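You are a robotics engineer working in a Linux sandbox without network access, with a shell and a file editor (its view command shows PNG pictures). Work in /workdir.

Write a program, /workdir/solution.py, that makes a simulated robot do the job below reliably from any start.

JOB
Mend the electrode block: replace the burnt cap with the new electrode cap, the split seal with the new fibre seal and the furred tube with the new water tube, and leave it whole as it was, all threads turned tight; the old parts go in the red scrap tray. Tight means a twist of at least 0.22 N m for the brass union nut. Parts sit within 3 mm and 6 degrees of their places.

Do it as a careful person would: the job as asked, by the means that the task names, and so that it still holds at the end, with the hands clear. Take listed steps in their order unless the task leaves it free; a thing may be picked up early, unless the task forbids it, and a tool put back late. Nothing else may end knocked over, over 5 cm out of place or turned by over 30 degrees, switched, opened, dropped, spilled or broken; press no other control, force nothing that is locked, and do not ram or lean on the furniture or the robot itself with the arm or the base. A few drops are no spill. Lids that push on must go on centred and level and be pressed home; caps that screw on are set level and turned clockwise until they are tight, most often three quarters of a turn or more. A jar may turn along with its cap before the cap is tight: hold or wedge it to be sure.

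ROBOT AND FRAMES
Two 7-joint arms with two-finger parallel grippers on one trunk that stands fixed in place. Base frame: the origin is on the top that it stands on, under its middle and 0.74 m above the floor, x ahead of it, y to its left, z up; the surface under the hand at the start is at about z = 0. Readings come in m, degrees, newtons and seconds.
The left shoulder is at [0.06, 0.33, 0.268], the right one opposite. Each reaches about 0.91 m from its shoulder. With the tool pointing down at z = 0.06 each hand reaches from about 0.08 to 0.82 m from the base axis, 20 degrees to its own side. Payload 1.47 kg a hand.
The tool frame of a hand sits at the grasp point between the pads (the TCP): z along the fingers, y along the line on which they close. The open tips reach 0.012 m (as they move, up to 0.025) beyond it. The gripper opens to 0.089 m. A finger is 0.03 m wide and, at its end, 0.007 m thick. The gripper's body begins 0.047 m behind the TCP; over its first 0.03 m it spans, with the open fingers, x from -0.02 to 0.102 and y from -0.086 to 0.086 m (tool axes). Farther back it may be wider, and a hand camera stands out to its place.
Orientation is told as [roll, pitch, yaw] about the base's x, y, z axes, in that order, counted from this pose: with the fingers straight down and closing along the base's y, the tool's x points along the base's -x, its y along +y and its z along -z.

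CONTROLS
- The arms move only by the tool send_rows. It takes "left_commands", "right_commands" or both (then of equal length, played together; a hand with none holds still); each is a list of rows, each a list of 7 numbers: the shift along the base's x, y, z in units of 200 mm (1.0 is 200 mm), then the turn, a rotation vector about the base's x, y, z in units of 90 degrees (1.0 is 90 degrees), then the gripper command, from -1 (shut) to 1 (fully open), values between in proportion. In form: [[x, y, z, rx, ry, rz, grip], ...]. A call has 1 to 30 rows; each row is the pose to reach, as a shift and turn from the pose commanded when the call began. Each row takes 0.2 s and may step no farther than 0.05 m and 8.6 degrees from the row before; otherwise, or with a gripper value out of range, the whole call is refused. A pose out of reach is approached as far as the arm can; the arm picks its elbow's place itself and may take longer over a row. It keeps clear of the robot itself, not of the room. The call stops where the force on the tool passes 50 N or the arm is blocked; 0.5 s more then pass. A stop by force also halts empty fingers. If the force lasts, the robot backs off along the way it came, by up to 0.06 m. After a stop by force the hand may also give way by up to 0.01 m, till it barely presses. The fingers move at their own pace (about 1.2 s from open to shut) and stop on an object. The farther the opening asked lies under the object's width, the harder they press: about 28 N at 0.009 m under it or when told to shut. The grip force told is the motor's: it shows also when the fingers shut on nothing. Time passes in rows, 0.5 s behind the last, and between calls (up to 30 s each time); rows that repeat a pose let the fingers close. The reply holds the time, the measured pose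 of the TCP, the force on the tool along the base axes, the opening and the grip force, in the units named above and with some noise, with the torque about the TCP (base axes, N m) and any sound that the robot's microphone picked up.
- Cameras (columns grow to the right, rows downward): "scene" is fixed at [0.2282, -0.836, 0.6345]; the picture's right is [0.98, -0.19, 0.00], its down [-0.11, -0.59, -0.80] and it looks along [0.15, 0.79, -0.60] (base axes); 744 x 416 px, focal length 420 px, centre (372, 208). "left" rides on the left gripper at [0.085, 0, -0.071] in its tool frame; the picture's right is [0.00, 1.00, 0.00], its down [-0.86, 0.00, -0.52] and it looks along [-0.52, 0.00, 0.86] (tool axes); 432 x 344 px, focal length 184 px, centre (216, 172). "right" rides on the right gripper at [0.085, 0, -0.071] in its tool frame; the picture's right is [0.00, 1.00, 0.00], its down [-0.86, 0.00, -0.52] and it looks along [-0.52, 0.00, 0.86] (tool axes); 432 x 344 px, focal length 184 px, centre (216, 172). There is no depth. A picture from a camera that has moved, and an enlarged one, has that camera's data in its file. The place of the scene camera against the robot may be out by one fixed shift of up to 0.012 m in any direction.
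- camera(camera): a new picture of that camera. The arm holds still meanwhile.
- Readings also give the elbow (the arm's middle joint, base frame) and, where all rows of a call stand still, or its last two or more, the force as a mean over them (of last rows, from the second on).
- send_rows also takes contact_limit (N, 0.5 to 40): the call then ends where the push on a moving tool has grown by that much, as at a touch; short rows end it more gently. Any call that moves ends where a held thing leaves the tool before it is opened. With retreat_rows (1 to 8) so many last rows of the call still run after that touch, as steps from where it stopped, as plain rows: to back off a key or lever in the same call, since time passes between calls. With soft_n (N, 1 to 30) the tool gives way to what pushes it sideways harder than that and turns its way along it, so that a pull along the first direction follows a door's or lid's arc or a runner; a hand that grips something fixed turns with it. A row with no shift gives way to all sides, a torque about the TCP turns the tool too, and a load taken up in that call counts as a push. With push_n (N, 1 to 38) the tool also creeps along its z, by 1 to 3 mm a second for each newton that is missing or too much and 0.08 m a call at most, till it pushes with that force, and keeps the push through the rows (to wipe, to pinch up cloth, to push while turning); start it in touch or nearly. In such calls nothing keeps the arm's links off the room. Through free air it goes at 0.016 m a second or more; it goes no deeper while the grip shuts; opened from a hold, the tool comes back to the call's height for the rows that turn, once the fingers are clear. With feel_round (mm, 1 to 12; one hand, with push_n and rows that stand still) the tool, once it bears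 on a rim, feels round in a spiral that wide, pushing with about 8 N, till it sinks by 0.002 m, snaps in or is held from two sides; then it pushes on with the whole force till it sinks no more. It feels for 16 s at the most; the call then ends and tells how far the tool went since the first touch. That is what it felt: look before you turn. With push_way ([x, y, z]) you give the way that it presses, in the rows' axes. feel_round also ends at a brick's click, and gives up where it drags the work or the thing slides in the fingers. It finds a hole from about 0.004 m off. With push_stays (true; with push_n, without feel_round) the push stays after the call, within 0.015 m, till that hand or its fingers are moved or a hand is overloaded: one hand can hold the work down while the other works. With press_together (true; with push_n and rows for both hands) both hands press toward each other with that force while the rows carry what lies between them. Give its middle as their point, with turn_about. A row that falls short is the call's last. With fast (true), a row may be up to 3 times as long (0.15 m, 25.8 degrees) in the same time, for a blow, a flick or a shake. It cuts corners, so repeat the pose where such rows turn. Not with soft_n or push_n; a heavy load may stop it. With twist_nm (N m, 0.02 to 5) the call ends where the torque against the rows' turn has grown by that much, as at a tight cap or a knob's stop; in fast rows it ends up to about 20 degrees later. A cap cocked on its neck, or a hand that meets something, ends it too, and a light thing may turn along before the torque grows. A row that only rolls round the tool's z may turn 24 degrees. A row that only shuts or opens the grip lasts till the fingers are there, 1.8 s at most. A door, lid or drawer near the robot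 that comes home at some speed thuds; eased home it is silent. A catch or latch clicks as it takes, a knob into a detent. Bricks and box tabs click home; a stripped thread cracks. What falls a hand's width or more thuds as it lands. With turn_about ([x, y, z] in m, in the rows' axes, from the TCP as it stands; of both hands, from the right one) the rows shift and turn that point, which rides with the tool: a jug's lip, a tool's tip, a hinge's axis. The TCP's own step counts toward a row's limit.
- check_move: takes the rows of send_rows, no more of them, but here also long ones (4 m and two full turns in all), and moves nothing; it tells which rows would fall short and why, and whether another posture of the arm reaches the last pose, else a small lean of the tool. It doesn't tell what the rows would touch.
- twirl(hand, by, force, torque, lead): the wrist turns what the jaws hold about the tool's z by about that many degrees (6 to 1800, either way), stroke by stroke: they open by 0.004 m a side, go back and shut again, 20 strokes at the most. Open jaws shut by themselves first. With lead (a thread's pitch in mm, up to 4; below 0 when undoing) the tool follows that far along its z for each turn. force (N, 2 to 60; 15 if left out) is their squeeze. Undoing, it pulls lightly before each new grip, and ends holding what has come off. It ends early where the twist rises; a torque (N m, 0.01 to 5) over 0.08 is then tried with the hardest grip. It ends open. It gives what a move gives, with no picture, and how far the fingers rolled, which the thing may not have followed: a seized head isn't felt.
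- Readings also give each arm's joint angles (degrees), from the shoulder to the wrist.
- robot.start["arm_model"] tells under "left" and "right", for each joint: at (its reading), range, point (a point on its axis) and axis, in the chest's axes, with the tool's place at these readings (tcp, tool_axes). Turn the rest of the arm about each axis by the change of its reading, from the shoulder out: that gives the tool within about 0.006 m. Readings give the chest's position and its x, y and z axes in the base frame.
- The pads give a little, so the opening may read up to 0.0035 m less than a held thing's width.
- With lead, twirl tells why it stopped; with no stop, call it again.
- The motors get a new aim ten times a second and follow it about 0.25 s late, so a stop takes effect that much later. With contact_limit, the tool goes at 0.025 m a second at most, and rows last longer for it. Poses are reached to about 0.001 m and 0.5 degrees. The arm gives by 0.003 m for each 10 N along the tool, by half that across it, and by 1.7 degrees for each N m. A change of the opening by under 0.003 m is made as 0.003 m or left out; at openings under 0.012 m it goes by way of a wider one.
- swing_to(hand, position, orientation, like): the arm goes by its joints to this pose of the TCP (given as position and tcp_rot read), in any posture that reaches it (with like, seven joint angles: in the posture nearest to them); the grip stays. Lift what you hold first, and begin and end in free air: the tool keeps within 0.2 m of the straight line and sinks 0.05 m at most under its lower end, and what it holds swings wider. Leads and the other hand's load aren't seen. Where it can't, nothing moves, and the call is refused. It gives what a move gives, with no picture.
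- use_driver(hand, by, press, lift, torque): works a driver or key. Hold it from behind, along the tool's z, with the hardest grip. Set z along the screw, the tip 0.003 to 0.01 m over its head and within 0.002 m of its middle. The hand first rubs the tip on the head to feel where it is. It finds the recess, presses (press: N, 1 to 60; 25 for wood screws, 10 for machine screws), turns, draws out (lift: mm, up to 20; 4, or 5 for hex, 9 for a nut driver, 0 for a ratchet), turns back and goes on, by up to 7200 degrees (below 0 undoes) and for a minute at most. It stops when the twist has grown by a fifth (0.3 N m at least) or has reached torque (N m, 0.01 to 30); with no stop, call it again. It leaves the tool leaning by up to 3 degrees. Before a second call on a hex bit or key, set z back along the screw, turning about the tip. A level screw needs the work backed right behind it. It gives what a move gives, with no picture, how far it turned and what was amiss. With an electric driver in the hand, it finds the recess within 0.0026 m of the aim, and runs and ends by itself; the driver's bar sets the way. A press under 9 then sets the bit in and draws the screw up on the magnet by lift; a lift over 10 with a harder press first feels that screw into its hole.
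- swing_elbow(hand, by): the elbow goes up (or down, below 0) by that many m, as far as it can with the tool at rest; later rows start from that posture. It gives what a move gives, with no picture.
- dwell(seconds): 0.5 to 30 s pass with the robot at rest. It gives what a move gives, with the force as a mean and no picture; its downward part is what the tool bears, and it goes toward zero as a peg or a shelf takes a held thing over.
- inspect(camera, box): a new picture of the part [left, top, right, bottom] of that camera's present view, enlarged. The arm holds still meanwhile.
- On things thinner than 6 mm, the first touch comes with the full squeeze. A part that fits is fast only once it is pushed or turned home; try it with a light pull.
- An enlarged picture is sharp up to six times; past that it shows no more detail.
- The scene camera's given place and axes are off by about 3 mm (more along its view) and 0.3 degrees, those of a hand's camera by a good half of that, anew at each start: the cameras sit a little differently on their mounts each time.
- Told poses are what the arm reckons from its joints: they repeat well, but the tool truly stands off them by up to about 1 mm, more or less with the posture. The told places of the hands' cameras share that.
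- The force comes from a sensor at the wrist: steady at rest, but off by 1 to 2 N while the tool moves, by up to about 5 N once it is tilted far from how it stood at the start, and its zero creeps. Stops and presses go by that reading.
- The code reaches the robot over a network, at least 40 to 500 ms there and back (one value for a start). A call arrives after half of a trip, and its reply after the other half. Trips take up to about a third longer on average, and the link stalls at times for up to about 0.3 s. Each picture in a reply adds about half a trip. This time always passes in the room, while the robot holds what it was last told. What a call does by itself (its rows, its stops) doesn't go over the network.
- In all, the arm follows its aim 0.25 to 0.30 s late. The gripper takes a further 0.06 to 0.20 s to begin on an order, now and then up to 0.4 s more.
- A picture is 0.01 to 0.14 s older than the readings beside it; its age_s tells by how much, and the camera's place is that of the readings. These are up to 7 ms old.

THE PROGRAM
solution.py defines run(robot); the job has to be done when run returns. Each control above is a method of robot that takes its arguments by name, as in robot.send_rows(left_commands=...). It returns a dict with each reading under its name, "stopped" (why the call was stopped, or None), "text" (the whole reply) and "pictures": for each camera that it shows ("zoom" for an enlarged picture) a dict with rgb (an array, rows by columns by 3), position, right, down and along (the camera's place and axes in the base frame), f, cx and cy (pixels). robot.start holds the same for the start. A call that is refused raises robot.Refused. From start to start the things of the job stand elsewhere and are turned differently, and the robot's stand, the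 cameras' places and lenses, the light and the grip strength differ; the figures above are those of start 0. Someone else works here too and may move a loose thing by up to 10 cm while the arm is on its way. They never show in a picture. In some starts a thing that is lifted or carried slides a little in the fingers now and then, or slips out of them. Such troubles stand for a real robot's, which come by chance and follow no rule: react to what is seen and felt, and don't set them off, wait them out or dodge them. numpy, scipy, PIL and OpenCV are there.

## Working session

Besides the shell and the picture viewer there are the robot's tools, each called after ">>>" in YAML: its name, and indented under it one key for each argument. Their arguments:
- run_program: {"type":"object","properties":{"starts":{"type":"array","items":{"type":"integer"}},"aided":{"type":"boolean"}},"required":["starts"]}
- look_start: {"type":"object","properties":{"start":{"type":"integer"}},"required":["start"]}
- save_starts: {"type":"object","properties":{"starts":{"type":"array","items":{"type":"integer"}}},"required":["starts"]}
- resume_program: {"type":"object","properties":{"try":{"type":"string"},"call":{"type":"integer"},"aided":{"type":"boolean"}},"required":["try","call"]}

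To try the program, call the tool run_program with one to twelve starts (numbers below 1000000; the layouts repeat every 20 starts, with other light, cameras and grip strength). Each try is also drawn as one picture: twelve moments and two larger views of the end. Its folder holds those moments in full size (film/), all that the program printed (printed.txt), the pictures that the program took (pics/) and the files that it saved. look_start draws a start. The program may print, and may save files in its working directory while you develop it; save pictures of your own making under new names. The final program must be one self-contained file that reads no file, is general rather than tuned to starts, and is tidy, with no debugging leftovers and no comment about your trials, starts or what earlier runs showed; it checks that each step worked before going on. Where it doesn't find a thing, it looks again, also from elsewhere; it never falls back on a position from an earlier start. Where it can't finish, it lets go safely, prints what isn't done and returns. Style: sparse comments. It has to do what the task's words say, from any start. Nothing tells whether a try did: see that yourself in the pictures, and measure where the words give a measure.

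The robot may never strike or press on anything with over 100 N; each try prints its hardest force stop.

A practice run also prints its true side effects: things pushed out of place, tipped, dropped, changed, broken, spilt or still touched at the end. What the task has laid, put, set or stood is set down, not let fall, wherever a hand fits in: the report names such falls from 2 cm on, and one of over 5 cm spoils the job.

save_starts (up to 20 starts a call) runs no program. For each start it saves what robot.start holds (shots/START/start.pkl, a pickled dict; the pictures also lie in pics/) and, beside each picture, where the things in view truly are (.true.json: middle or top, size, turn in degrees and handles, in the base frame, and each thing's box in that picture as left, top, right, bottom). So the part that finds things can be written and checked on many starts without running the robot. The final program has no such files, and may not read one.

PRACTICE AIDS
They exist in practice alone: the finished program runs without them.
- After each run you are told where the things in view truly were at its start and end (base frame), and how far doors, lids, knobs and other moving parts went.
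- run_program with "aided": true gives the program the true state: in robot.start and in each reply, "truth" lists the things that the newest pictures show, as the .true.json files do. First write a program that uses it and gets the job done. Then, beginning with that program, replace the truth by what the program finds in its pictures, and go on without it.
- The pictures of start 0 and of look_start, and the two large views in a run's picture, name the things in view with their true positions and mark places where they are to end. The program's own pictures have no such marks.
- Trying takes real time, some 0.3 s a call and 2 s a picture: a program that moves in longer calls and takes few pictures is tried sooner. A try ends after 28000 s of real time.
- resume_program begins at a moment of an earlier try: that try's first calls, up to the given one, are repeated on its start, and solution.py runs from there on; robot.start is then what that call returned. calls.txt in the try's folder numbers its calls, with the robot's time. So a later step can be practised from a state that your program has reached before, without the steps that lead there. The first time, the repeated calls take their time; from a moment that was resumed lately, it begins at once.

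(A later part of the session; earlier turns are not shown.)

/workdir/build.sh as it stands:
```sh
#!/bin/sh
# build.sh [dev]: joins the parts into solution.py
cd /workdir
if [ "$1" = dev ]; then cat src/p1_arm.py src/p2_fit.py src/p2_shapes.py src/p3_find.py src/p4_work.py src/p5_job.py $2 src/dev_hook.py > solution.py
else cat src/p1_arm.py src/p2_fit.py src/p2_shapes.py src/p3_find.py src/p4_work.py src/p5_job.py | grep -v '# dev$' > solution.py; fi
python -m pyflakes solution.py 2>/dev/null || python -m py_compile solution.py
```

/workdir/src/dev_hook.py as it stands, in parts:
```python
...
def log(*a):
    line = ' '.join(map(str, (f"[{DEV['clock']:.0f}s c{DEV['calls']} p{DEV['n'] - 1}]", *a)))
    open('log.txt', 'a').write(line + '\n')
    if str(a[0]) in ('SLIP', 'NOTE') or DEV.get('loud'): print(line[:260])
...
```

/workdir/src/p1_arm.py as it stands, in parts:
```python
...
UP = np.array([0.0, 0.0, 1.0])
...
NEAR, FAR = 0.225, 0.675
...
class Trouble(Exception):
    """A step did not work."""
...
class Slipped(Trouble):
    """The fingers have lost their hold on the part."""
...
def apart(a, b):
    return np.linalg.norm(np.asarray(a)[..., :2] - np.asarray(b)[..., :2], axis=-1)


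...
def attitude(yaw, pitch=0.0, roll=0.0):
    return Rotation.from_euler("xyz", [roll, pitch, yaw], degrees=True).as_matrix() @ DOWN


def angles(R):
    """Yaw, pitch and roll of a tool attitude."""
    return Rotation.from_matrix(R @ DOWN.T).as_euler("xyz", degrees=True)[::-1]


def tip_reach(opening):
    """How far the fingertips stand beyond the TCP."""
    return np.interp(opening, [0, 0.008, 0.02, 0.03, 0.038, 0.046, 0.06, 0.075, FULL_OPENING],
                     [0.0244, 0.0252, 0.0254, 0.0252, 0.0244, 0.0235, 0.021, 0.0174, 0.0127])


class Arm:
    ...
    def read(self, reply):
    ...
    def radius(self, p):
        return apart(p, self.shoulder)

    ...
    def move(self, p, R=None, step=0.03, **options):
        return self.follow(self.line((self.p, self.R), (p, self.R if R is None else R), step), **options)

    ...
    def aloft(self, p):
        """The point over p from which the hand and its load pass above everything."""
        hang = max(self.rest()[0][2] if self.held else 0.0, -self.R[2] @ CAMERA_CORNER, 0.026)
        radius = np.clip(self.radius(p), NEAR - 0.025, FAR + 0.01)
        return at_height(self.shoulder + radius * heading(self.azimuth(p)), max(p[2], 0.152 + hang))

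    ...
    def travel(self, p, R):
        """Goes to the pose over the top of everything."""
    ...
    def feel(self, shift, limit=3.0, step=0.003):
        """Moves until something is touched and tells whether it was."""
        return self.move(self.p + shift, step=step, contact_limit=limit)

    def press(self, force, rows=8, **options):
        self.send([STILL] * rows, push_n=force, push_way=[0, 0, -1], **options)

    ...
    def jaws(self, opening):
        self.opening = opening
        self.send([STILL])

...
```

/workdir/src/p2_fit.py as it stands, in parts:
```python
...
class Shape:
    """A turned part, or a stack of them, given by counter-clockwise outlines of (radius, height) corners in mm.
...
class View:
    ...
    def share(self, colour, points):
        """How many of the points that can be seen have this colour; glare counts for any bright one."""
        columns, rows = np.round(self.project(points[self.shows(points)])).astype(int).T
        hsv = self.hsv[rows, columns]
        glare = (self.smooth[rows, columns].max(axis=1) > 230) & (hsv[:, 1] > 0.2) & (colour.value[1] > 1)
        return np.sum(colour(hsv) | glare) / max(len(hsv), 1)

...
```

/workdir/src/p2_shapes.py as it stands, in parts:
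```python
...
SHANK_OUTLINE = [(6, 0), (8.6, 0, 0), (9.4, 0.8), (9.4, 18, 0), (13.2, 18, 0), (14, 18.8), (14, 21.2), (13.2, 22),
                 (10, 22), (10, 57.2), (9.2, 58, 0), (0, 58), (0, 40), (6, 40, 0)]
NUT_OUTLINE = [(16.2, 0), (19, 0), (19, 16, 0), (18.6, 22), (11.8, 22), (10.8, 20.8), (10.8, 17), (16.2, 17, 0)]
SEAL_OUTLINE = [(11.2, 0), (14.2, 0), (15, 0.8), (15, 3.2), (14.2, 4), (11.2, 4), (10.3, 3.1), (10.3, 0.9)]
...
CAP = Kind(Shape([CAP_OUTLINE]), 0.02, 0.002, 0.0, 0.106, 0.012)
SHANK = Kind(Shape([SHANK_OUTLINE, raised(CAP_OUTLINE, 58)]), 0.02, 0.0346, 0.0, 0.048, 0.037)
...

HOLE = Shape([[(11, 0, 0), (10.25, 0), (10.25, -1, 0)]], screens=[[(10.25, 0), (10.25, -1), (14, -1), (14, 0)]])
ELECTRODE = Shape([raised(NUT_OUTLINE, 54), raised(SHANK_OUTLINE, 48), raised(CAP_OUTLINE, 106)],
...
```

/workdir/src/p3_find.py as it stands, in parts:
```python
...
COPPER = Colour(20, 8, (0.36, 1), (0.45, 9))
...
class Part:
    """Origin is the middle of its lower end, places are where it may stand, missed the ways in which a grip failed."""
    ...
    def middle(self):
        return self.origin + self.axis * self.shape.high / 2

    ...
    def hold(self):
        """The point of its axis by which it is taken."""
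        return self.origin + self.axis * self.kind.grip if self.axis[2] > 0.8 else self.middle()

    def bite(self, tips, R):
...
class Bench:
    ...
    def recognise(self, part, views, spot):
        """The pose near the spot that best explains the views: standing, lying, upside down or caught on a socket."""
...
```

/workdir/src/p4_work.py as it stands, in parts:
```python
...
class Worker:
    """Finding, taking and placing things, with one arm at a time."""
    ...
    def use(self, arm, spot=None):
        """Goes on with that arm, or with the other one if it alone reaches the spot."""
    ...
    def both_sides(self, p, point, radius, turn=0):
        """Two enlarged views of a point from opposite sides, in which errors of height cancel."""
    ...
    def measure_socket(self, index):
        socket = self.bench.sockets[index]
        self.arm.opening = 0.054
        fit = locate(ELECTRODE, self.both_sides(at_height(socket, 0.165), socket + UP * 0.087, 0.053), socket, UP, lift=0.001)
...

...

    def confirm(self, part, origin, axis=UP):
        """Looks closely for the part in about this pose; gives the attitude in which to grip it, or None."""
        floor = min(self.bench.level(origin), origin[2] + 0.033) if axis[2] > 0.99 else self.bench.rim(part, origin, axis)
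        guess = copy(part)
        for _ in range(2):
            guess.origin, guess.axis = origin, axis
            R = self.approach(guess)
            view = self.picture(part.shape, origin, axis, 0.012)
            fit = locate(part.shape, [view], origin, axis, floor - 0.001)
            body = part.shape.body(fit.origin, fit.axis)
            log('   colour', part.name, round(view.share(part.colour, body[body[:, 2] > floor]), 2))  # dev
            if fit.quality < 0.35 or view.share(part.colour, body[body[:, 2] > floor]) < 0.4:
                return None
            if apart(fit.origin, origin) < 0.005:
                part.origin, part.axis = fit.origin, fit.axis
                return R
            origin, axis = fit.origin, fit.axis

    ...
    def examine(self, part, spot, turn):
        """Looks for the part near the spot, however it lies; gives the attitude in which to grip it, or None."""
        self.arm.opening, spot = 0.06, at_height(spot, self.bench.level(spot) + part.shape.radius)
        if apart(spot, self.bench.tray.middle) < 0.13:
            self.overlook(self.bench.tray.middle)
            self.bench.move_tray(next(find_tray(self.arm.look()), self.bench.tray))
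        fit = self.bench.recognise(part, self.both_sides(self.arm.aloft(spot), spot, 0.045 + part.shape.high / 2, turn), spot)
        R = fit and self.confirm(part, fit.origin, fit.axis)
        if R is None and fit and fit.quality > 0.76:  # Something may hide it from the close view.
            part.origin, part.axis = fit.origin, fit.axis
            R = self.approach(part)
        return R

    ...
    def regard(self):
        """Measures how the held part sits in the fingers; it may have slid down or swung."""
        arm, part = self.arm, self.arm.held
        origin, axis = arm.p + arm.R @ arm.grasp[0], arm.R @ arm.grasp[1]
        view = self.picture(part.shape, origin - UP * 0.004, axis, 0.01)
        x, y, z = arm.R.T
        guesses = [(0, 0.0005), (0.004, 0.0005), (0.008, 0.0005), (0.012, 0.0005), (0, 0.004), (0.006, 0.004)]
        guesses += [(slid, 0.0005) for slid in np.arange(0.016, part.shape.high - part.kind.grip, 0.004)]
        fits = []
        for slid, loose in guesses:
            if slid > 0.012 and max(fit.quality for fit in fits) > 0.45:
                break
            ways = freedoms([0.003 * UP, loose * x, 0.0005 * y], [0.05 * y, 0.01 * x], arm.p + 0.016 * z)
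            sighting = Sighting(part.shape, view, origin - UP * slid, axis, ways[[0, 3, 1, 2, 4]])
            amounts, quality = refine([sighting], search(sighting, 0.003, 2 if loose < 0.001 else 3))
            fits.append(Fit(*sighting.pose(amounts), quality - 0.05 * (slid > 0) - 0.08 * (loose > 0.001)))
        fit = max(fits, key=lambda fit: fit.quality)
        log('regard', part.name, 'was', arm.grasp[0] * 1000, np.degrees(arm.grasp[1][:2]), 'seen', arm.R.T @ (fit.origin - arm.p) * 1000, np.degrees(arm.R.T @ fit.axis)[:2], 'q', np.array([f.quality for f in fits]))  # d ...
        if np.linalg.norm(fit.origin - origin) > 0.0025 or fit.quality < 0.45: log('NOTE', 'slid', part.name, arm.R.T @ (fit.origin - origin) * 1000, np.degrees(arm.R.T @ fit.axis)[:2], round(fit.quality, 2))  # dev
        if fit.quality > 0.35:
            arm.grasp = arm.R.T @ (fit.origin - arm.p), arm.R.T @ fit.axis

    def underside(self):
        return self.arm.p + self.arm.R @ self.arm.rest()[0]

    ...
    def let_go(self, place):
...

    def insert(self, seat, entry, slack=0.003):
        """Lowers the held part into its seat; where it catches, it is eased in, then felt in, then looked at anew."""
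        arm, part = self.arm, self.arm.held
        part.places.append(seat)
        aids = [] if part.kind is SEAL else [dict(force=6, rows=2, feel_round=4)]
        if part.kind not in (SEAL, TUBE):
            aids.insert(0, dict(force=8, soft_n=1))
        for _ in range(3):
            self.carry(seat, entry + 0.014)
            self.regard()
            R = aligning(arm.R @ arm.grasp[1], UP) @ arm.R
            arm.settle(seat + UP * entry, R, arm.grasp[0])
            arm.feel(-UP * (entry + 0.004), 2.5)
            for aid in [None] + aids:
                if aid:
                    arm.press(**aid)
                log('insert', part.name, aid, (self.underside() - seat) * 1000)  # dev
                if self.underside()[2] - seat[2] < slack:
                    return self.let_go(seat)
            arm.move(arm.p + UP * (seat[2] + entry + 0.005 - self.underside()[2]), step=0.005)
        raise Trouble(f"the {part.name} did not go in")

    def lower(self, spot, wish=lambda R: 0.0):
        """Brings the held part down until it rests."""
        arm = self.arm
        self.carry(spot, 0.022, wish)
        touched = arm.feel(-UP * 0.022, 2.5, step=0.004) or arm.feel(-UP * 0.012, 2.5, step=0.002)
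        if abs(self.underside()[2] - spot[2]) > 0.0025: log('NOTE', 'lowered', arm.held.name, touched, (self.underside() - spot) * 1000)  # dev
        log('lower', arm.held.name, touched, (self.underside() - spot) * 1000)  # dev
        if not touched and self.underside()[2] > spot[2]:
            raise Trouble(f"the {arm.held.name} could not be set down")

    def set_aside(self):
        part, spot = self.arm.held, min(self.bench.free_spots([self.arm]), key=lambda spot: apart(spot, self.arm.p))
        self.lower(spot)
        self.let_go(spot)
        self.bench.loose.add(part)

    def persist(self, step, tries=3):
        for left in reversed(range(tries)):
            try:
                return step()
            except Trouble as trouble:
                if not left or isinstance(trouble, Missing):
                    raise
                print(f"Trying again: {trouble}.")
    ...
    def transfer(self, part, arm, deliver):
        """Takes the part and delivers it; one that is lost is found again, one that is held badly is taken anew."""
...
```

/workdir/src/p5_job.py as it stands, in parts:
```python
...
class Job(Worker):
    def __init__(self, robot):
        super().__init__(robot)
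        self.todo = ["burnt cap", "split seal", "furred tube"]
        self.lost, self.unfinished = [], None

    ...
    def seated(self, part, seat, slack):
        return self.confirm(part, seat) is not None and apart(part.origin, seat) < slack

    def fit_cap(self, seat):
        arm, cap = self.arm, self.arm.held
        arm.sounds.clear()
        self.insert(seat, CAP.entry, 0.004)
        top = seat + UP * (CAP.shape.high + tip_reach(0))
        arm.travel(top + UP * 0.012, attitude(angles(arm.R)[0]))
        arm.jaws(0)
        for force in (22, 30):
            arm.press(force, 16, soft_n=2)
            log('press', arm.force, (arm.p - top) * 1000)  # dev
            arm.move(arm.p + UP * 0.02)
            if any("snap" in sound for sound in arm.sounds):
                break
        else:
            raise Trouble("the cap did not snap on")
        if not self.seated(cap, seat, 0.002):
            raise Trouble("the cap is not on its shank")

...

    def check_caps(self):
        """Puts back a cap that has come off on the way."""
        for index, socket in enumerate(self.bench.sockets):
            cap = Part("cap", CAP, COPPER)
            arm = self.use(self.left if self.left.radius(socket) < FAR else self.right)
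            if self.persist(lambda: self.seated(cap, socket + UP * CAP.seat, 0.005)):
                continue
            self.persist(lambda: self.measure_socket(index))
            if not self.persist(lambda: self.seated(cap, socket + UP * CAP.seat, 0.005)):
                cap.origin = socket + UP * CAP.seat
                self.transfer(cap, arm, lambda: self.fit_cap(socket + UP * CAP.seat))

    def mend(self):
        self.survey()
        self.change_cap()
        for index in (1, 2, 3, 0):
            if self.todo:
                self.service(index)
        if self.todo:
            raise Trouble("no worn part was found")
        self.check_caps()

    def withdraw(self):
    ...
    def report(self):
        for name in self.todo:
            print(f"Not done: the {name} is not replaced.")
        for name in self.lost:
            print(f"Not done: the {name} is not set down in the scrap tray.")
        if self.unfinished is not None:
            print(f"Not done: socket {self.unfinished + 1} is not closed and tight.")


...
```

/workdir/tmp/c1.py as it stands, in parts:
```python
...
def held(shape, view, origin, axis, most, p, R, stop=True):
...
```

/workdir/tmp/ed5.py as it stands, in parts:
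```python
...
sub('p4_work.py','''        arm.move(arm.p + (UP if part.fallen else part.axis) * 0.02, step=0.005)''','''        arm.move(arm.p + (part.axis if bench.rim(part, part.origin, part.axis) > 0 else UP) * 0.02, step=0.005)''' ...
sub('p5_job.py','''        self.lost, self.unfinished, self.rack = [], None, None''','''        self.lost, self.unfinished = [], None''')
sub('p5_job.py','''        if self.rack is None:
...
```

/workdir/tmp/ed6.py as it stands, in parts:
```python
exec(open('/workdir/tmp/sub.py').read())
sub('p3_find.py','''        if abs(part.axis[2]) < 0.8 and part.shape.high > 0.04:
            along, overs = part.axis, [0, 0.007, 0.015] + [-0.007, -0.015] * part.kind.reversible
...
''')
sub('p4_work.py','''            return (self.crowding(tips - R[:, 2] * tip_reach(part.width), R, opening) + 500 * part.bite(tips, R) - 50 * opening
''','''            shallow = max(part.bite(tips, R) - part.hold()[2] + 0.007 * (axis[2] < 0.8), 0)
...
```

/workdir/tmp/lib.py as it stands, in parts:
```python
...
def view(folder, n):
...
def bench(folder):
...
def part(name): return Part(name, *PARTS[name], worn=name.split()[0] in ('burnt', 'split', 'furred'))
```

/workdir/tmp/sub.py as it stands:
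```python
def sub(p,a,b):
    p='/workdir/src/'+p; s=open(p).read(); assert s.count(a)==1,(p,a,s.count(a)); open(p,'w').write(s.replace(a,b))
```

```bash
cd /workdir; cp -r src keep/src_v13b 2>/dev/null; python3 - <<'E'
exec(open('/workdir/tmp/sub.py').read())
sub('p2_shapes.py', '''NUT_OUTLINE =''', '''SPIGOT_OUTLINE = [(0, 58), (7.3, 58, 0), (7.3, 66.2), (6.5, 67), (0, 67)]
NUT_OUTLINE =''')
sub('p2_shapes.py', '''HOLE = Shape(''', '''CAPLESS = Shape([SHANK_OUTLINE, SPIGOT_OUTLINE])
HOLE = Shape(''')
sub('p3_find.py', '''        return self.origin + self.axis * self.kind.grip if self.axis[2] > 0.8 else self.middle()
''', '''        return self.origin + self.axis * (self.kind.grip if self.axis[2] > 0.8 else self.kind.shape.high / 2)
''')
sub('p4_work.py', '''    def confirm(self, part, origin, axis=UP):''', '''    def confirm(self, part, origin, axis=UP, least=0.35):''')
sub('p4_work.py', '''            if fit.quality < 0.35 or view.share(''', '''            if fit.quality < least or view.share(''')
sub('p4_work.py', '''        fit = self.bench.recognise(part, self.both_sides(self.arm.aloft(spot), spot, 0.045 + part.shape.high / 2, turn), spot)
''', '''        views = self.both_sides(self.arm.aloft(spot), spot, 0.045 + part.shape.high / 2, turn)
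        fit = self.bench.recognise(part, views, spot)
        if part.shape is SHANK.shape:  # Its cap may have come off.
            bare = self.bench.recognise(Part(part.name, SHANK._replace(shape=CAPLESS), part.colour), views, spot)
            if bare and (not fit or bare.quality > fit.quality + 0.05):
                part.shape, fit = CAPLESS, bare
''')
sub('p4_work.py', '''            arm.grasp = arm.R.T @ (fit.origin - arm.p), arm.R.T @ fit.axis
''', '''            arm.grasp = arm.R.T @ (fit.origin - arm.p), arm.R.T @ fit.axis
        elif fit.quality < 0.27 and part.shape is SHANK.shape:
            raise Trouble("the shank does not show under its cap")
''')
sub('p4_work.py', '''            arm.feel(-UP * (entry + 0.004), 2.5)
''', '''            if not arm.feel(-UP * (entry + 0.004), 2.5) and part.shape is SHANK.shape:
                raise Trouble("the shank did not meet its seat")
''')
sub('p4_work.py', '''            raise Trouble(f"the {arm.held.name} could not be set down")
''', '''            raise Trouble(f"the {arm.held.name} could not be set down")
        if not touched and arm.held.shape is SHANK.shape:
            self.leave_cap(spot)
            raise Trouble("the shank has dropped off its cap")

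    def leave_cap(self, spot):
        """Sets down the cap that is left in the fingers when a shank has slid out from under it."""
        arm, cap = self.arm, Part("cap", CAP, COPPER)
        arm.held.shape, arm.held = CAPLESS, cap
        arm.feel(-UP * arm.p[2], 2.5, step=0.002)
        arm.grasp = arm.R.T @ (spot - arm.p), arm.grasp[1]
        log('NOTE', 'cap left', spot * 1000, arm.p * 1000)  # dev
        self.let_go(spot)
        self.bench.loose.add(cap)
''')
sub('p5_job.py', '''        return self.confirm(part, seat) is not None and apart(part.origin, seat) < slack
''', '''        least = 0.47 if part.kind is CAP else 0.35  # A bare shank's end looks somewhat like a cap.
        return self.confirm(part, seat, least=least) is not None and apart(part.origin, seat) < slack
''')
sub('p5_job.py', '''            cap = Part("cap", CAP, COPPER)
            arm = self.use(self.left if self.left.radius(socket) < FAR else self.right)
            if self.persist(lambda: self.seated(cap, socket + UP * CAP.seat, 0.005)):
                continue
            self.persist(lambda: self.measure_socket(index))
            if not self.persist(lambda: self.seated(cap, socket + UP * CAP.seat, 0.005)):
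                cap.origin = socket + UP * CAP.seat
                self.transfer(cap, arm, lambda: self.fit_cap(socket + UP * CAP.seat))
''', '''            cap = Part("cap", CAP, COPPER)
            arm = self.use(self.left if self.left.radius(socket) < FAR else self.right)
            if self.persist(lambda: self.seated(cap, socket + UP * CAP.seat, 0.005)):
                continue
            self.unfinished = index
            self.persist(lambda: self.measure_socket(index))
            if not self.persist(lambda: self.seated(cap, socket + UP * CAP.seat, 0.005)):
                cap.origin = socket + UP * CAP.seat
                cap = next((part for part in self.bench.loose if part.kind is CAP and not part.worn), cap)
                self.transfer(cap, arm, lambda: self.fit_cap(socket + UP * CAP.seat))
            self.unfinished = None
''')
sub('p5_job.py', '''is not closed and tight.")''', '''is not whole and tight again.")''')
E
```

```text
(no output)
```

```bash
cd /workdir; cat > tmp/e15.py <<'E'

# test: the cap is made loose, then taken alone as if the shank had dropped off it; the bare shank is let fall now and then
T = dict(rng=None)
_service = Job.service
def service(self, index):
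    if T['rng'] is None: T['rng'] = np.random.default_rng(int(self.left.first_view.rgb.sum()) + 1)
    rng = T['rng']
    arm = self.use(self.left)
    self.measure_socket(index)
    seat = self.bench.sockets[index] + UP * CAP.seat
    self.transfer(Part("cap", CAP, COPPER, [seat]), arm, lambda: self.insert(seat, CAP.entry, 0.004))
    T.update(grips=0, at=int(rng.integers(1, 3)), blind=rng.random() < 0.4, drop=rng.random() < 0.65, skip=False)
    log('NOTE', 'plan', index, T['at'], T['blind'], T['drop'])
    _service(self, index)
Job.service = service
_grip = Worker.grip
def grip(self, part, R):
    if part.axis[2] < 0.8: log('NOTE', 'take', part.name, part.shape.high, (part.middle() * 1000).round(), part.axis, angles(R).round())
    if part.kind is SHANK:
        T['grips'] += 1
        if T['grips'] == T['at']:
            part.kind = SHANK._replace(grip=0.0595)
            try: _grip(self, part, R)
            finally: part.kind = SHANK
            self.arm.grasp = self.arm.grasp[0] + self.arm.grasp[1] * 0.025, self.arm.grasp[1]
            T['skip'] = T['blind']
            return
    _grip(self, part, R)
Worker.grip = grip
_regard = Worker.regard
def regard(self):
    if T.get('skip'):
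        T['skip'] = False
        return
    _regard(self)
Worker.regard = regard
_follow = Arm.follow
def follow(self, poses, **options):
    part = self.held
    if part and part.shape is CAPLESS and len(poses) > 7 and not options and T['drop']:
        T['drop'] = False
        k = int(T['rng'].integers(2, len(poses) - 1))
        _follow(self, poses[:k - 1])
        self.held, self.opening = None, part.width + 0.012
        _follow(self, poses[k - 1:k + 1])
        self.jaws(0)
        raise Slipped(f"own drop of the {part.name}")
    return _follow(self, poses, **options)
Arm.follow = follow
E
./build.sh dev tmp/e15.py
```

```text
(no output)
```

>>> run_program:
  starts: [3,6,9,12]
  aided: true

```text
start 3: the program ran to its end; ended at 790 s after 436 calls; force stops 0; side effects: none; picture: runs/077_start3/film.png
truly, at the start (base frame, m): electrode shank middle [0.4, 0.105, 0.081], turned -90.0 degrees; fibre seal middle [0.244, 0.36, 0.028], turned -66.0 degrees; electrode shank middle [0.4, 0.035, 0.081], turned -90.0 degrees; water tube middle [0.38, 0.355, 0.032], turned -66.0 degrees; electrode shank middle [0.4, -0.035, 0.081], turned -90.0 degrees; electrode shank middle [0.4, -0.105, 0.081], turned -90.0 degrees; brass union nut middle [0.4, 0.105, 0.065], turned -90.0 degrees; electrode cap middle [0.308, -0.044, 0.011], turned 98.0 degrees; brass union nut middle [0.4, 0.035, 0.065], turned -90.0 degrees; electrode cap middle [0.4, 0.035, 0.117], turned -90.0 degrees; brass union nut middle [0.4, -0.035, 0.065], turned -90.0 degrees; electrode cap middle [0.4, -0.035, 0.117], turned -90.0 degrees; brass union nut middle [0.4, -0.105, 0.065], turned -90.0 degrees; electrode cap middle [0.4, -0.105, 0.117], turned -90.0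 degrees; burnt cap middle [0.4, 0.105, 0.117], turned -90.0 degrees; scrap tray top [0.28, -0.272, 0.004], turned -104.0 degrees
truly, at the end (base frame, m): electrode shank middle [0.4, 0.105, 0.081], turned -90.0 degrees; fibre seal middle [0.401, 0.035, 0.064], turned 144.0 degrees; electrode shank middle [0.4, 0.035, 0.081], turned -99.0 degrees; water tube middle [0.4, -0.035, 0.056], turned -102.0 degrees; electrode shank middle [0.4, -0.035, 0.081], turned -101.0 degrees; electrode shank middle [0.4, -0.105, 0.081], turned -90.0 degrees; brass union nut middle [0.4, 0.105, 0.065], turned -90.0 degrees; electrode cap middle [0.4, 0.105, 0.117], turned 126.0 degrees; brass union nut middle [0.4, 0.035, 0.065], turned 132.0 degrees; electrode cap middle [0.4, 0.035, 0.118], turned -99.0 degrees; brass union nut middle [0.4, -0.035, 0.065], turned 137.0 degrees; electrode cap middle [0.4, -0.035, 0.118], turned -102.0 degrees; brass union nut middle [0.4, -0.105, 0.065], turned -90.0 degrees; electrode cap middle [0.4, -0.105, 0.117], turned -90.0 degrees; burnt cap middle [0.302, -0.242, 0.015], turned -137.0 degrees; split seal middle [0.29, -0.295, 0.006], turned -89.0 degrees
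[147s c89 p27] NOTE plan 1 2 True False
[300s c164 p40] SLIP seal [333.86 299.5  153.63] 0.0244 0.0
Trying again: the seal slipped.
[373s c202 p49] NOTE slid shank [ 1.73 -1.32 21.51] [-1.63  0.95] 0.5
[491s c273 p56] NOTE plan 2 1 True True
[598s c317 p62] NOTE slid shank [-1.02 -0.64 21.86] [0.51 0.25] 0.45
The block is mended.

start 6: the program ran to its end; ended at 910 s after 508 calls; force stops 0; side effects: none; picture: runs/077_start6/film.png
truly, at the start (base frame, m): electrode shank middle [0.35, 0.205, 0.081], turned -90.0 degrees; fibre seal middle [0.26, 0.5, 0.028], turned -95.0 degrees; electrode shank middle [0.35, 0.135, 0.081], turned -90.0 degrees; water tube middle [0.377, 0.43, 0.032], turned -95.0 degrees; electrode shank middle [0.35, 0.065, 0.081], turned -90.0 degrees; electrode shank middle [0.35, -0.005, 0.081], turned -90.0 degrees; brass union nut middle [0.35, 0.205, 0.065], turned -90.0 degrees; electrode cap middle [0.101, 0.175, 0.011], turned -65.0 degrees; brass union nut middle [0.35, 0.135, 0.065], turned -90.0 degrees; electrode cap middle [0.35, 0.135, 0.117], turned -90.0 degrees; brass union nut middle [0.35, 0.065, 0.065], turned -90.0 degrees; electrode cap middle [0.35, 0.065, 0.117], turned -90.0 degrees; brass union nut middle [0.35, -0.005, 0.065], turned -90.0 degrees; electrode cap middle [0.35, -0.005, 0.117], turned -90.0 degrees; burnt cap middle [0.35, 0.205, 0.117], turned -90.0 degrees; scrap tray top [0.243, -0.22, 0.004], turned -77.0 degrees
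truly, at the end (base frame, m): electrode shank middle [0.35, 0.205, 0.081], turned -90.0 degrees; electrode shank middle [0.35, 0.134, 0.081], turned -92.0 degrees; water tube middle [0.35, 0.065, 0.056], turned -144.0 degrees; fibre seal middle [0.35, 0.065, 0.064], turned -89.0 degrees; electrode shank middle [0.35, 0.064, 0.081], turned -95.0 degrees; electrode shank middle [0.35, -0.005, 0.081], turned -90.0 degrees; brass union nut middle [0.35, 0.205, 0.065], turned -90.0 degrees; electrode cap middle [0.35, 0.205, 0.117], turned -132.0 degrees; brass union nut middle [0.35, 0.135, 0.065], turned 132.0 degrees; electrode cap middle [0.35, 0.134, 0.117], turned -101.0 degrees; brass union nut middle [0.35, 0.065, 0.065], turned 132.0 degrees; electrode cap middle [0.35, 0.064, 0.117], turned -111.0 degrees; brass union nut middle [0.35, -0.005, 0.065], turned -90.0 degrees; electrode cap middle [0.35, -0.005, 0.117], turned -90.0 degrees; burnt cap middle [0.251, -0.181, 0.015], turned -124.0 degrees; split seal middle [0.264, -0.235, 0.006], turned -65.0 degrees
[156s c92 p27] NOTE plan 1 1 True False
[250s c130 p32] NOTE lowered shank False [  0.32  -0.9  -12.37]
[253s c131 p32] NOTE cap left [222.  48.   0.] [222.3  47.3  26.1]
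Trying again: the shank has dropped off its cap.
[492s c269 p53] NOTE plan 2 1 False True
[577s c307 p59] NOTE slid shank [-1.42 -0.48 25.02] [0.62 0.04] 0.21
[588s c310 p59] NOTE lowered shank False [  0.44  -0.56 -12.6 ]
[591s c311 p59] NOTE cap left [150.  96.   0.] [150.8  95.4  25.8]
Trying again: the shank has dropped off its cap.
[609s c322 p60] SLIP shank [349.84  64.6  151.7 ] 0.0 21.0
Trying again: own drop of the shank.
The block is mended.

start 9: the program ran to its end; ended at 995 s after 532 calls; force stops 0; side effects: none; picture: runs/077_start9/film.png
truly, at the start (base frame, m): electrode shank middle [0.4, 0.105, 0.081], turned -90.0 degrees; fibre seal middle [0.322, 0.337, 0.028], turned -71.0 degrees; electrode shank middle [0.4, 0.035, 0.081], turned -90.0 degrees; water tube middle [0.457, 0.319, 0.032], turned -71.0 degrees; electrode shank middle [0.4, -0.035, 0.081], turned -90.0 degrees; electrode shank middle [0.4, -0.105, 0.081], turned -90.0 degrees; brass union nut middle [0.4, 0.105, 0.065], turned -90.0 degrees; electrode cap middle [0.547, -0.096, 0.011], turned 77.0 degrees; brass union nut middle [0.4, 0.035, 0.065], turned -90.0 degrees; electrode cap middle [0.4, 0.035, 0.117], turned -90.0 degrees; brass union nut middle [0.4, -0.035, 0.065], turned -90.0 degrees; electrode cap middle [0.4, -0.035, 0.117], turned -90.0 degrees; brass union nut middle [0.4, -0.105, 0.065], turned -90.0 degrees; electrode cap middle [0.4, -0.105, 0.117], turned -90.0 degrees; burnt cap middle [0.4, 0.105, 0.117], turned -90.0 degrees; scrap tray top [0.343, -0.324, 0.004], turned -92.0 degrees
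truly, at the end (base frame, m): electrode shank middle [0.4, 0.105, 0.081], turned -90.0 degrees; fibre seal middle [0.401, 0.035, 0.064], turned 135.0 degrees; electrode shank middle [0.4, 0.035, 0.081], turned -97.0 degrees; water tube middle [0.4, -0.035, 0.056], turned -83.0 degrees; electrode shank middle [0.4, -0.036, 0.081], turned -95.0 degrees; electrode shank middle [0.4, -0.105, 0.081], turned -90.0 degrees; brass union nut middle [0.4, 0.105, 0.065], turned -90.0 degrees; electrode cap middle [0.4, 0.105, 0.117], turned 62.0 degrees; brass union nut middle [0.4, 0.035, 0.065], turned 133.0 degrees; electrode cap middle [0.4, 0.035, 0.117], turned -111.0 degrees; brass union nut middle [0.4, -0.035, 0.065], turned 137.0 degrees; electrode cap middle [0.4, -0.036, 0.117], turned -114.0 degrees; brass union nut middle [0.4, -0.105, 0.065], turned -90.0 degrees; electrode cap middle [0.4, -0.105, 0.117], turned -90.0 degrees; burnt cap middle [0.361, -0.291, 0.015], turned -129.0 degrees; split seal middle [0.36, -0.361, 0.006], turned -94.0 degrees
Trying again: the new cap was not between the fingers.
[209s c114 p33] NOTE plan 1 1 False False
[295s c152 p39] NOTE slid shank [-0.85 -0.33 24.36] [0.21 0.5 ] 0.21
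[305s c155 p39] NOTE lowered shank False [ -0.32  -0.55 -11.46]
[308s c156 p39] NOTE cap left [270. 204.   0.] [269.1 203.3  25.6]
Trying again: the shank has dropped off its cap.
[553s c296 p60] NOTE plan 2 2 True False
[763s c392 p75] NOTE lowered shank False [  0.23   0.25 -12.23]
[766s c393 p75] NOTE cap left [282.  48.   0.] [282.4  47.7  25.5]
Trying again: the shank has dropped off its cap.
The block is mended.

start 12: the program ran to its end; ended at 1001 s after 478 calls; force stops 0; side effects: none; picture: runs/077_start12/film.png
truly, at the start (base frame, m): electrode shank middle [0.35, 0.105, 0.081], turned -90.0 degrees; fibre seal middle [0.279, 0.351, 0.028], turned -78.0 degrees; electrode shank middle [0.35, 0.035, 0.081], turned -90.0 degrees; water tube middle [0.41, 0.316, 0.032], turned -78.0 degrees; electrode shank middle [0.35, -0.035, 0.081], turned -90.0 degrees; electrode shank middle [0.35, -0.105, 0.081], turned -90.0 degrees; brass union nut middle [0.35, 0.105, 0.065], turned -90.0 degrees; electrode cap middle [0.117, 0.207, 0.011], turned 13.0 degrees; brass union nut middle [0.35, 0.035, 0.065], turned -90.0 degrees; electrode cap middle [0.35, 0.035, 0.117], turned -90.0 degrees; brass union nut middle [0.35, -0.035, 0.065], turned -90.0 degrees; electrode cap middle [0.35, -0.035, 0.117], turned -90.0 degrees; brass union nut middle [0.35, -0.105, 0.065], turned -90.0 degrees; electrode cap middle [0.35, -0.105, 0.117], turned -90.0 degrees; burnt cap middle [0.35, 0.105, 0.117], turned -90.0 degrees; scrap tray top [0.289, -0.349, 0.004], turned -58.0 degrees
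truly, at the end (base frame, m): electrode shank middle [0.35, 0.105, 0.081], turned -90.0 degrees; water tube middle [0.35, -0.035, 0.056], turned -118.0 degrees; electrode shank middle [0.35, -0.035, 0.081], turned -99.0 degrees; electrode shank middle [0.35, -0.105, 0.081], turned -90.0 degrees; brass union nut middle [0.35, 0.105, 0.065], turned -90.0 degrees; electrode cap middle [0.35, 0.105, 0.117], turned -80.0 degrees; brass union nut middle [0.35, 0.035, 0.065], turned 150.0 degrees; brass union nut middle [0.35, -0.035, 0.065], turned 138.0 degrees; electrode cap middle [0.35, -0.035, 0.117], turned -126.0 degrees; brass union nut middle [0.35, -0.105, 0.065], turned -90.0 degrees; electrode cap middle [0.35, -0.105, 0.117], turned -90.0 degrees
[188s c92 p27] NOTE plan 1 2 False False
[392s c181 p45] NOTE slid shank [ 1.04  1.02 24.32] [-1.18 -0.94] 0.51
[418s c194 p46] SLIP nut [234.04  35.43 140.65] 0.0 22.0
Trying again: the nut slipped.
[561s c271 p55] NOTE plan 2 1 False False
[656s c307 p61] NOTE slid shank [-1.51 -0.18 24.75] [ 0.78 -0.04] 0.2
[666s c310 p61] NOTE lowered shank False [  0.19  -0.88 -12.29]
[669s c311 p61] NOTE cap left [234. 156.   0.] [234.9 155.2  28.2]
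Trying again: the shank has dropped off its cap.
The block is mended.
```

View /workdir/runs/077_start12/film.png

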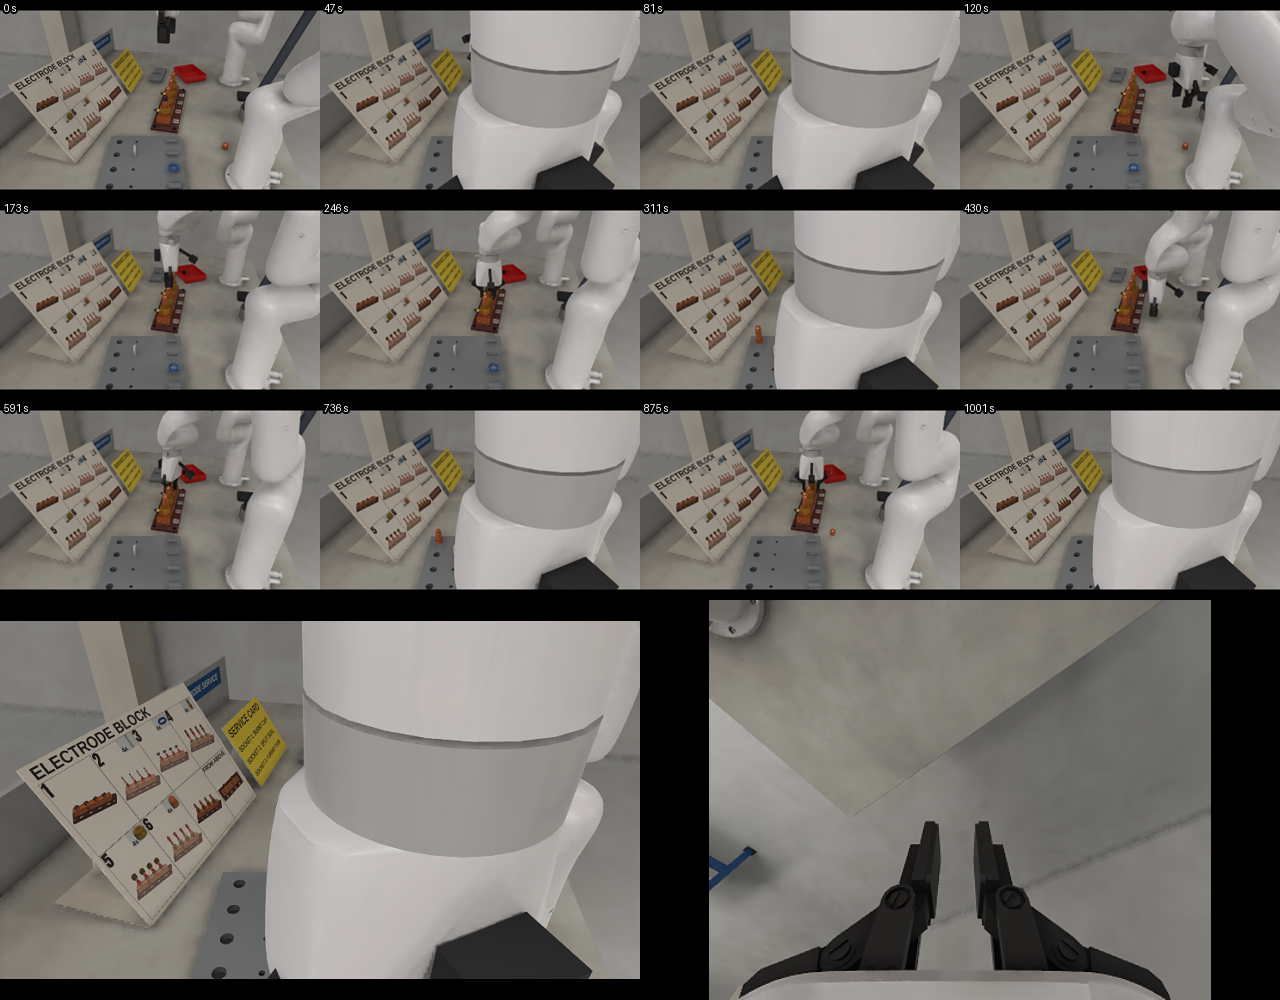

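```bash
cd /workdir; grep -n "" runs/077_start12/log.txt | sed -n '/plan 1/,/plan 2/p' | cut -c1-200 | tail -42; tail -14 runs/077_start12/log.txt | cut -c1-160; for s in 3 6 9 12; do grep -h "regard shank\|colour shank" -B1 runs/077_start$s/log.txt | grep -o "q .*" | tr '\n' ';' | cut -c1-900; echo; done
```

```text
68:[366s c166 p41] regard seal was [ 0.47  0.   24.37] [-0.9  0. ] seen [-0.02 -0.21 22.85] [-1.29 -0.05] q [0.85 0.8  0.23 0.18 0.78 0.73]
69:[371s c168 p41] insert seal None [-0.24  0.18 -0.22]
70:[372s c169 p41] worn? furred tube 0.0 0.8780487804878049
71:[374s c171 p42] locate [351.45  34.59  30.31] off [-0.14  0.34  0.04] q 0.88
72:[374s c171 p42]    colour tube 0.99
73:[376s c173 p43] locate [351.88  34.    61.86] off [ 0.29 -0.25 -0.41] q 0.61
74:[376s c173 p43]    colour seal 0.91
75:[380s c175 p44] locate [482.57 269.16   6.03] off [ 0.07 -0.31  0.03] q 0.54
76:[380s c175 p44]    colour shank 0.99
77:[386s c178 p44] grip shank 0.0196 27.8 [0. 0. 1.] [51.83  0.    0.  ]
78:[392s c181 p45] regard shank was [ 0.22  0.   59.87] [0. 0.] seen [ 1.26  1.02 84.2 ] [-1.18 -0.94] q [0.19 0.16 0.16 0.23 0.1  0.08 0.3  0.51]
79:[392s c181 p45] NOTE slid shank [ 1.04  1.02 24.32] [-1.18 -0.94] 0.51
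80:[398s c184 p45] insert shank None [ 0.25 -0.09 12.52]
81:[400s c185 p45] insert shank {'force': 8, 'soft_n': 1} [-0.25 -0.15  0.12]
82:[405s c188 p46] locate [234.48  35.42  -0.25] off [ 0.48 -0.58 -0.25] q 0.71
83:[405s c188 p46]    colour nut 0.89
84:[412s c191 p46] grip nut 0.0373 28.0 [0. 0. 1.] [0.6 0.  0. ]
85:[415s c193 p46] send_rows ['stopped in row 6 (left hand): the held thing left the tool; the commanded pose is now the measured one']
86:[418s c194 p46] SLIP nut [234.04  35.43 140.65] 0.0 22.0
87:[422s c198 p48] locate [240.71  25.26  -0.44] off [  6.23 -10.16  -0.19] q 0.72
88:[422s c198 p48]    colour nut 0.91
89:[424s c200 p49] locate [241.18  25.21  -0.57] off [ 0.47 -0.05 -0.13] q 0.73
90:[424s c200 p49]    colour nut 0.89
91:[432s c204 p49] grip nut 0.0375 28.3 [0. 0. 1.] [0.65 0.   0.  ]
92:[438s c207 p50] regard nut was [-0.28  0.   34.87] [ 0. -0.] seen [ 0.4  -0.36 34.66] [ 0.02 -0.14] q [0.88 0.83 0.83 0.13 0.79 0.74]
93:[448s c211 p50] insert nut None [-0.14 -0.23  2.68]
94:[473s c224 p50] screw 0 False -148.4 [0.  1.  0.6] [0.01 0.1  0.02] 0.0375 11.8
95:[486s c228 p50] screw 1 False -148.8 [-3.1  2.3  2. ] [-0.05  0.09  0.01] 0.0375 11.6
96:[498s c232 p50] screw 2 False -147.9 [-0.8 -0.6  0.4] [ 0.12  0.07 -0.01] 0.038 12.0
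97:[508s c236 p50] screw 3 True -39.4 [-0.3  0.6  0.6] [-0.08  0.2   0.01] 0.0375 10.3
98:[522s c249 p50] twists [ 0.    0.    0.    0.04 -0.03  0.08  0.07  0.13  0.15  0.23  0.21  0.3   0.36  0.35  0.42]
99:[527s c252 p51] locate [351.38  34.15  54.12] off [-0.21 -0.11 -0.15] q 0.55
100:[527s c252 p51]    colour nut 0.64
101:[533s c256 p53] locate [351.6  -35.74   0.1 ] off [-0.07  0.01 -0.16] q 0.62
102:[540s c258 p54] locate [351.49 -35.78 106.09] off [-0.12 -0.05 -0.01] q 0.8
103:[540s c258 p54]    colour cap 1.0
104:[547s c261 p54] grip cap 0.0196 27.5 [0. 0. 1.] [8.55 0.   0.  ]
105:[549s c262 p54] send_rows ['heard: pop']
106:[550s c264 p55] regard cap was [-0.32 -0.   27.31] [0.1 0. ] seen [-0.1  -0.49 27.28] [0.3  0.03] q [0.85 0.79 0.33 0.31 0.77 0.72]
107:[557s c269 p55] insert cap None [0.14 0.31 7.52]
108:[559s c270 p55] insert cap {'force': 8, 'soft_n': 1} [ 0.65 -0.07  1.52]
109:[561s c271 p55] NOTE plan 2 1 False False
[954s c452 p82] locate [352.51 -35.77 105.96] off [ 0.98  0.16 -0.01] q 0.22
[954s c452 p82]    colour cap 0.52
[958s c454 p83] locate [235.69 155.3    0.02] off [ 1.69 -0.7   0.02] q 0.82
[958s c454 p83]    colour cap 1.0
[966s c458 p83] grip cap 0.0196 27.7 [0. 0. 1.] [14.97  0.    0.  ]
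[971s c461 p84] regard cap was [-0.19  0.   28.28] [-0.  0.] seen [-0.8  -0.08 29.17] [0.99 0.01] q [0.83 0.79 0.34 0.32 0.78 0.74]
[976s c464 p84] insert cap None [0.54 0.03 6.25]
[979s c465 p84] insert cap {'force': 8, 'soft_n': 1} [0.32 0.45 0.75]
[988s c469 p84] send_rows ['heard: snap']
[988s c469 p84] press [ 0.2  1.7 21.4] [-1.34  0.73  0.04]
[990s c472 p85] locate [351.36 -35.98 105.97] off [-0.17 -0.05  0.01] q 0.76
[990s c472 p85]    colour cap 1.0
[993s c474 p86] locate [ 351.83 -105.73  105.99] off [0.28 0.21 0.03] q 0.78
[993s c474 p86]    colour cap 1.0
q 0.55;q [0.52 0.47 0.26 0.19 0.45 0.41];q 0.53;q [0.27 0.23 0.18 0.32 0.21 0.08 0.5 ];q 0.42;q [0.23 0.18 0.12 0.28 0.14 0.06 0.43 0.4  0.4  0.45 0.29 0.3  0.21 0.21];q 0.53;q [0.57 0.35 0.26 0.18 0.48 0.42];

q 0.62;q 0.58;q [0.61 0.57 0.28 0.27 0.56 0.5 ];q 0.6;q [0.6  0.55 0.27 0.21 0.53 0.46];q 0.52;q [0.12 0.06 0.06 0.09 0.08 0.03 0.1  0.21 0.21 0.21 0.08 0.08 0.08 0.04];q 0.49;q 0.54;q [0.62 0.58 0.27 0.27 0.56 0.51];q 0.59;q [0.58 0.54 0.26 0.16 0.52 0.47];

q 0.49;q [0.13 0.09 0.09 0.16 0.07 0.02 0.11 0.16 0.2  0.21 0.09 0.07 0.08 0.05];q 0.61;q [0.56 0.52 0.24 0.23 0.53 0.48];q 0.62;q [0.59 0.55 0.16 0.17 0.5  0.45];q 0.4;q [0.58 0.53 0.27 0.28 0.49 0.47];q 0.54;q 0.63;q [0.58 0.54 0.21 0.16 0.53 0.47];

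q 0.5;q [0.52 0.46 0.23 0.23 0.44 0.39];q 0.54;q [0.19 0.16 0.16 0.23 0.1  0.08 0.3  0.51];q 0.47;q [ 0.12  0.07  0.07  0.12  0.05 -0.01  0.12  0.19  0.19  0.2   0.09  0.08  0.07  0.05];q 0.54;q [0.64 0.59 0.2  0.25 0.57 0.52];q 0.61;q [0.57 0.53 0.2  0.16 0.52 0.47];
```

```bash
cd /workdir; python3 - <<'E'
exec(open('/workdir/tmp/sub.py').read())
sub('p5_job.py', '''    def fit_cap(self, seat):
        arm, cap = self.arm, self.arm.held
        arm.sounds.clear()
        self.insert(seat, CAP.entry, 0.004)
        top = seat + UP * (CAP.shape.high + tip_reach(0))
        arm.travel(top + UP * 0.012, attitude(angles(arm.R)[0]))
        arm.jaws(0)
        for force in (22, 30):
            arm.press(force, 16, soft_n=2)
            log('press', arm.force, (arm.p - top) * 1000)  # dev
            arm.move(arm.p + UP * 0.02)
            if any("snap" in sound for sound in arm.sounds):
                break
        else:
            raise Trouble("the cap did not snap on")
''', '''    def press_cap(self, seat, force=22):
        """Presses a cap home with the shut fingers and tells whether a snap has been heard."""
        arm, top = self.arm, seat + UP * (CAP.shape.high + tip_reach(0))
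        arm.travel(top + UP * 0.012, attitude(angles(arm.R)[0]))
        arm.jaws(0)
        arm.press(force, 16, soft_n=2)
        log('press', arm.force, (arm.p - top) * 1000)  # dev
        arm.move(arm.p + UP * 0.02)
        return any("snap" in sound for sound in arm.sounds)

    def fit_cap(self, seat):
        cap = self.arm.held
        self.arm.sounds.clear()
        self.insert(seat, CAP.entry, 0.004)
        if not (self.press_cap(seat) or self.press_cap(seat, 30)):
            raise Trouble("the cap did not snap on")
''')
s=open('/workdir/src/p5_job.py').read()
a=s.index('    def check_caps(self):'); b=s.index('    def mend(self):')
s=s[:a]+'''    def check_cap(self, index):
        """Presses home a cap that may have been jolted loose, and puts back one that has come off."""
        bench, cap = self.bench, Part("cap", CAP, COPPER)
        arm = self.use(self.left if self.left.radius(bench.sockets[index]) < FAR else self.right)
        if not self.seated(cap, bench.sockets[index] + UP * CAP.seat, 0.005):
            self.measure_socket(index)
        seat = bench.sockets[index] + UP * CAP.seat
        if cap.origin is None and not self.seated(cap, seat, 0.005):
            cap.origin = seat
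            cap = next((part for part in bench.loose if part.kind is CAP and not part.worn), cap)
            self.transfer(cap, arm, lambda: self.fit_cap(seat))
        elif index in self.opened:
            self.press_cap(seat)

'''+s[b:]
open('/workdir/src/p5_job.py','w').write(s)
sub('p5_job.py', '''        self.check_caps()
''', '''        for index in range(4):
            self.unfinished = index
            self.persist(lambda: self.check_cap(index))
        self.unfinished = None
''')
sub('p5_job.py', '''        self.lost, self.unfinished = [], None''', '''        self.lost, self.opened, self.unfinished = [], set(), None''')
sub('p5_job.py', '''        self.unfinished = index
        self.transfer(nut, arm, self.set_aside)''', '''        self.opened.add(index)
        self.unfinished = index
        self.transfer(nut, arm, self.set_aside)''')
E
sed -i "s/drop=rng.random() < 0.65/drop=True/; s/k = int(T\['rng'\].integers(2, len(poses) - 1))/k = int(T['rng'].integers(len(poses) \/\/ 3 + 1, len(poses) - 2))/" tmp/e15.py; grep -n "drop=\|k = int" tmp/e15.py | cut -c1-150
```

```text
12:    T.update(grips=0, at=int(rng.integers(1, 3)), blind=rng.random() < 0.4, drop=True, skip=False)
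42:        k = int(T['rng'].integers(len(poses) // 3 + 1, len(poses) - 2))
```

```bash
cd /workdir; python3 - <<'E'
s=open('/workdir/src/p5_job.py').read()
a=s.index('    def check_cap(self, index):'); b=s.index('    def mend(self):')
s=s[:a]+'''    def check_cap(self, index):
        """Presses home a cap that may have been jolted loose, and puts back one that has come off."""
        bench, cap = self.bench, Part("cap", CAP, COPPER)
        arm = self.use(self.left if self.left.radius(bench.sockets[index]) < FAR else self.right)
        seen = self.seated(cap, bench.sockets[index] + UP * CAP.seat, 0.005)
        if not seen:
            self.measure_socket(index)
        seat = bench.sockets[index] + UP * CAP.seat
        if not (seen or self.seated(cap, seat, 0.005)):
            cap.origin = seat
            cap = next((part for part in bench.loose if part.kind is CAP and not part.worn), cap)
            self.transfer(cap, arm, lambda: self.fit_cap(seat))
        elif index in self.opened:
            self.press_cap(seat)

'''+s[b:]
open('/workdir/src/p5_job.py','w').write(s)
E
./build.sh dev tmp/e15.py
```

```text
(no output)
```

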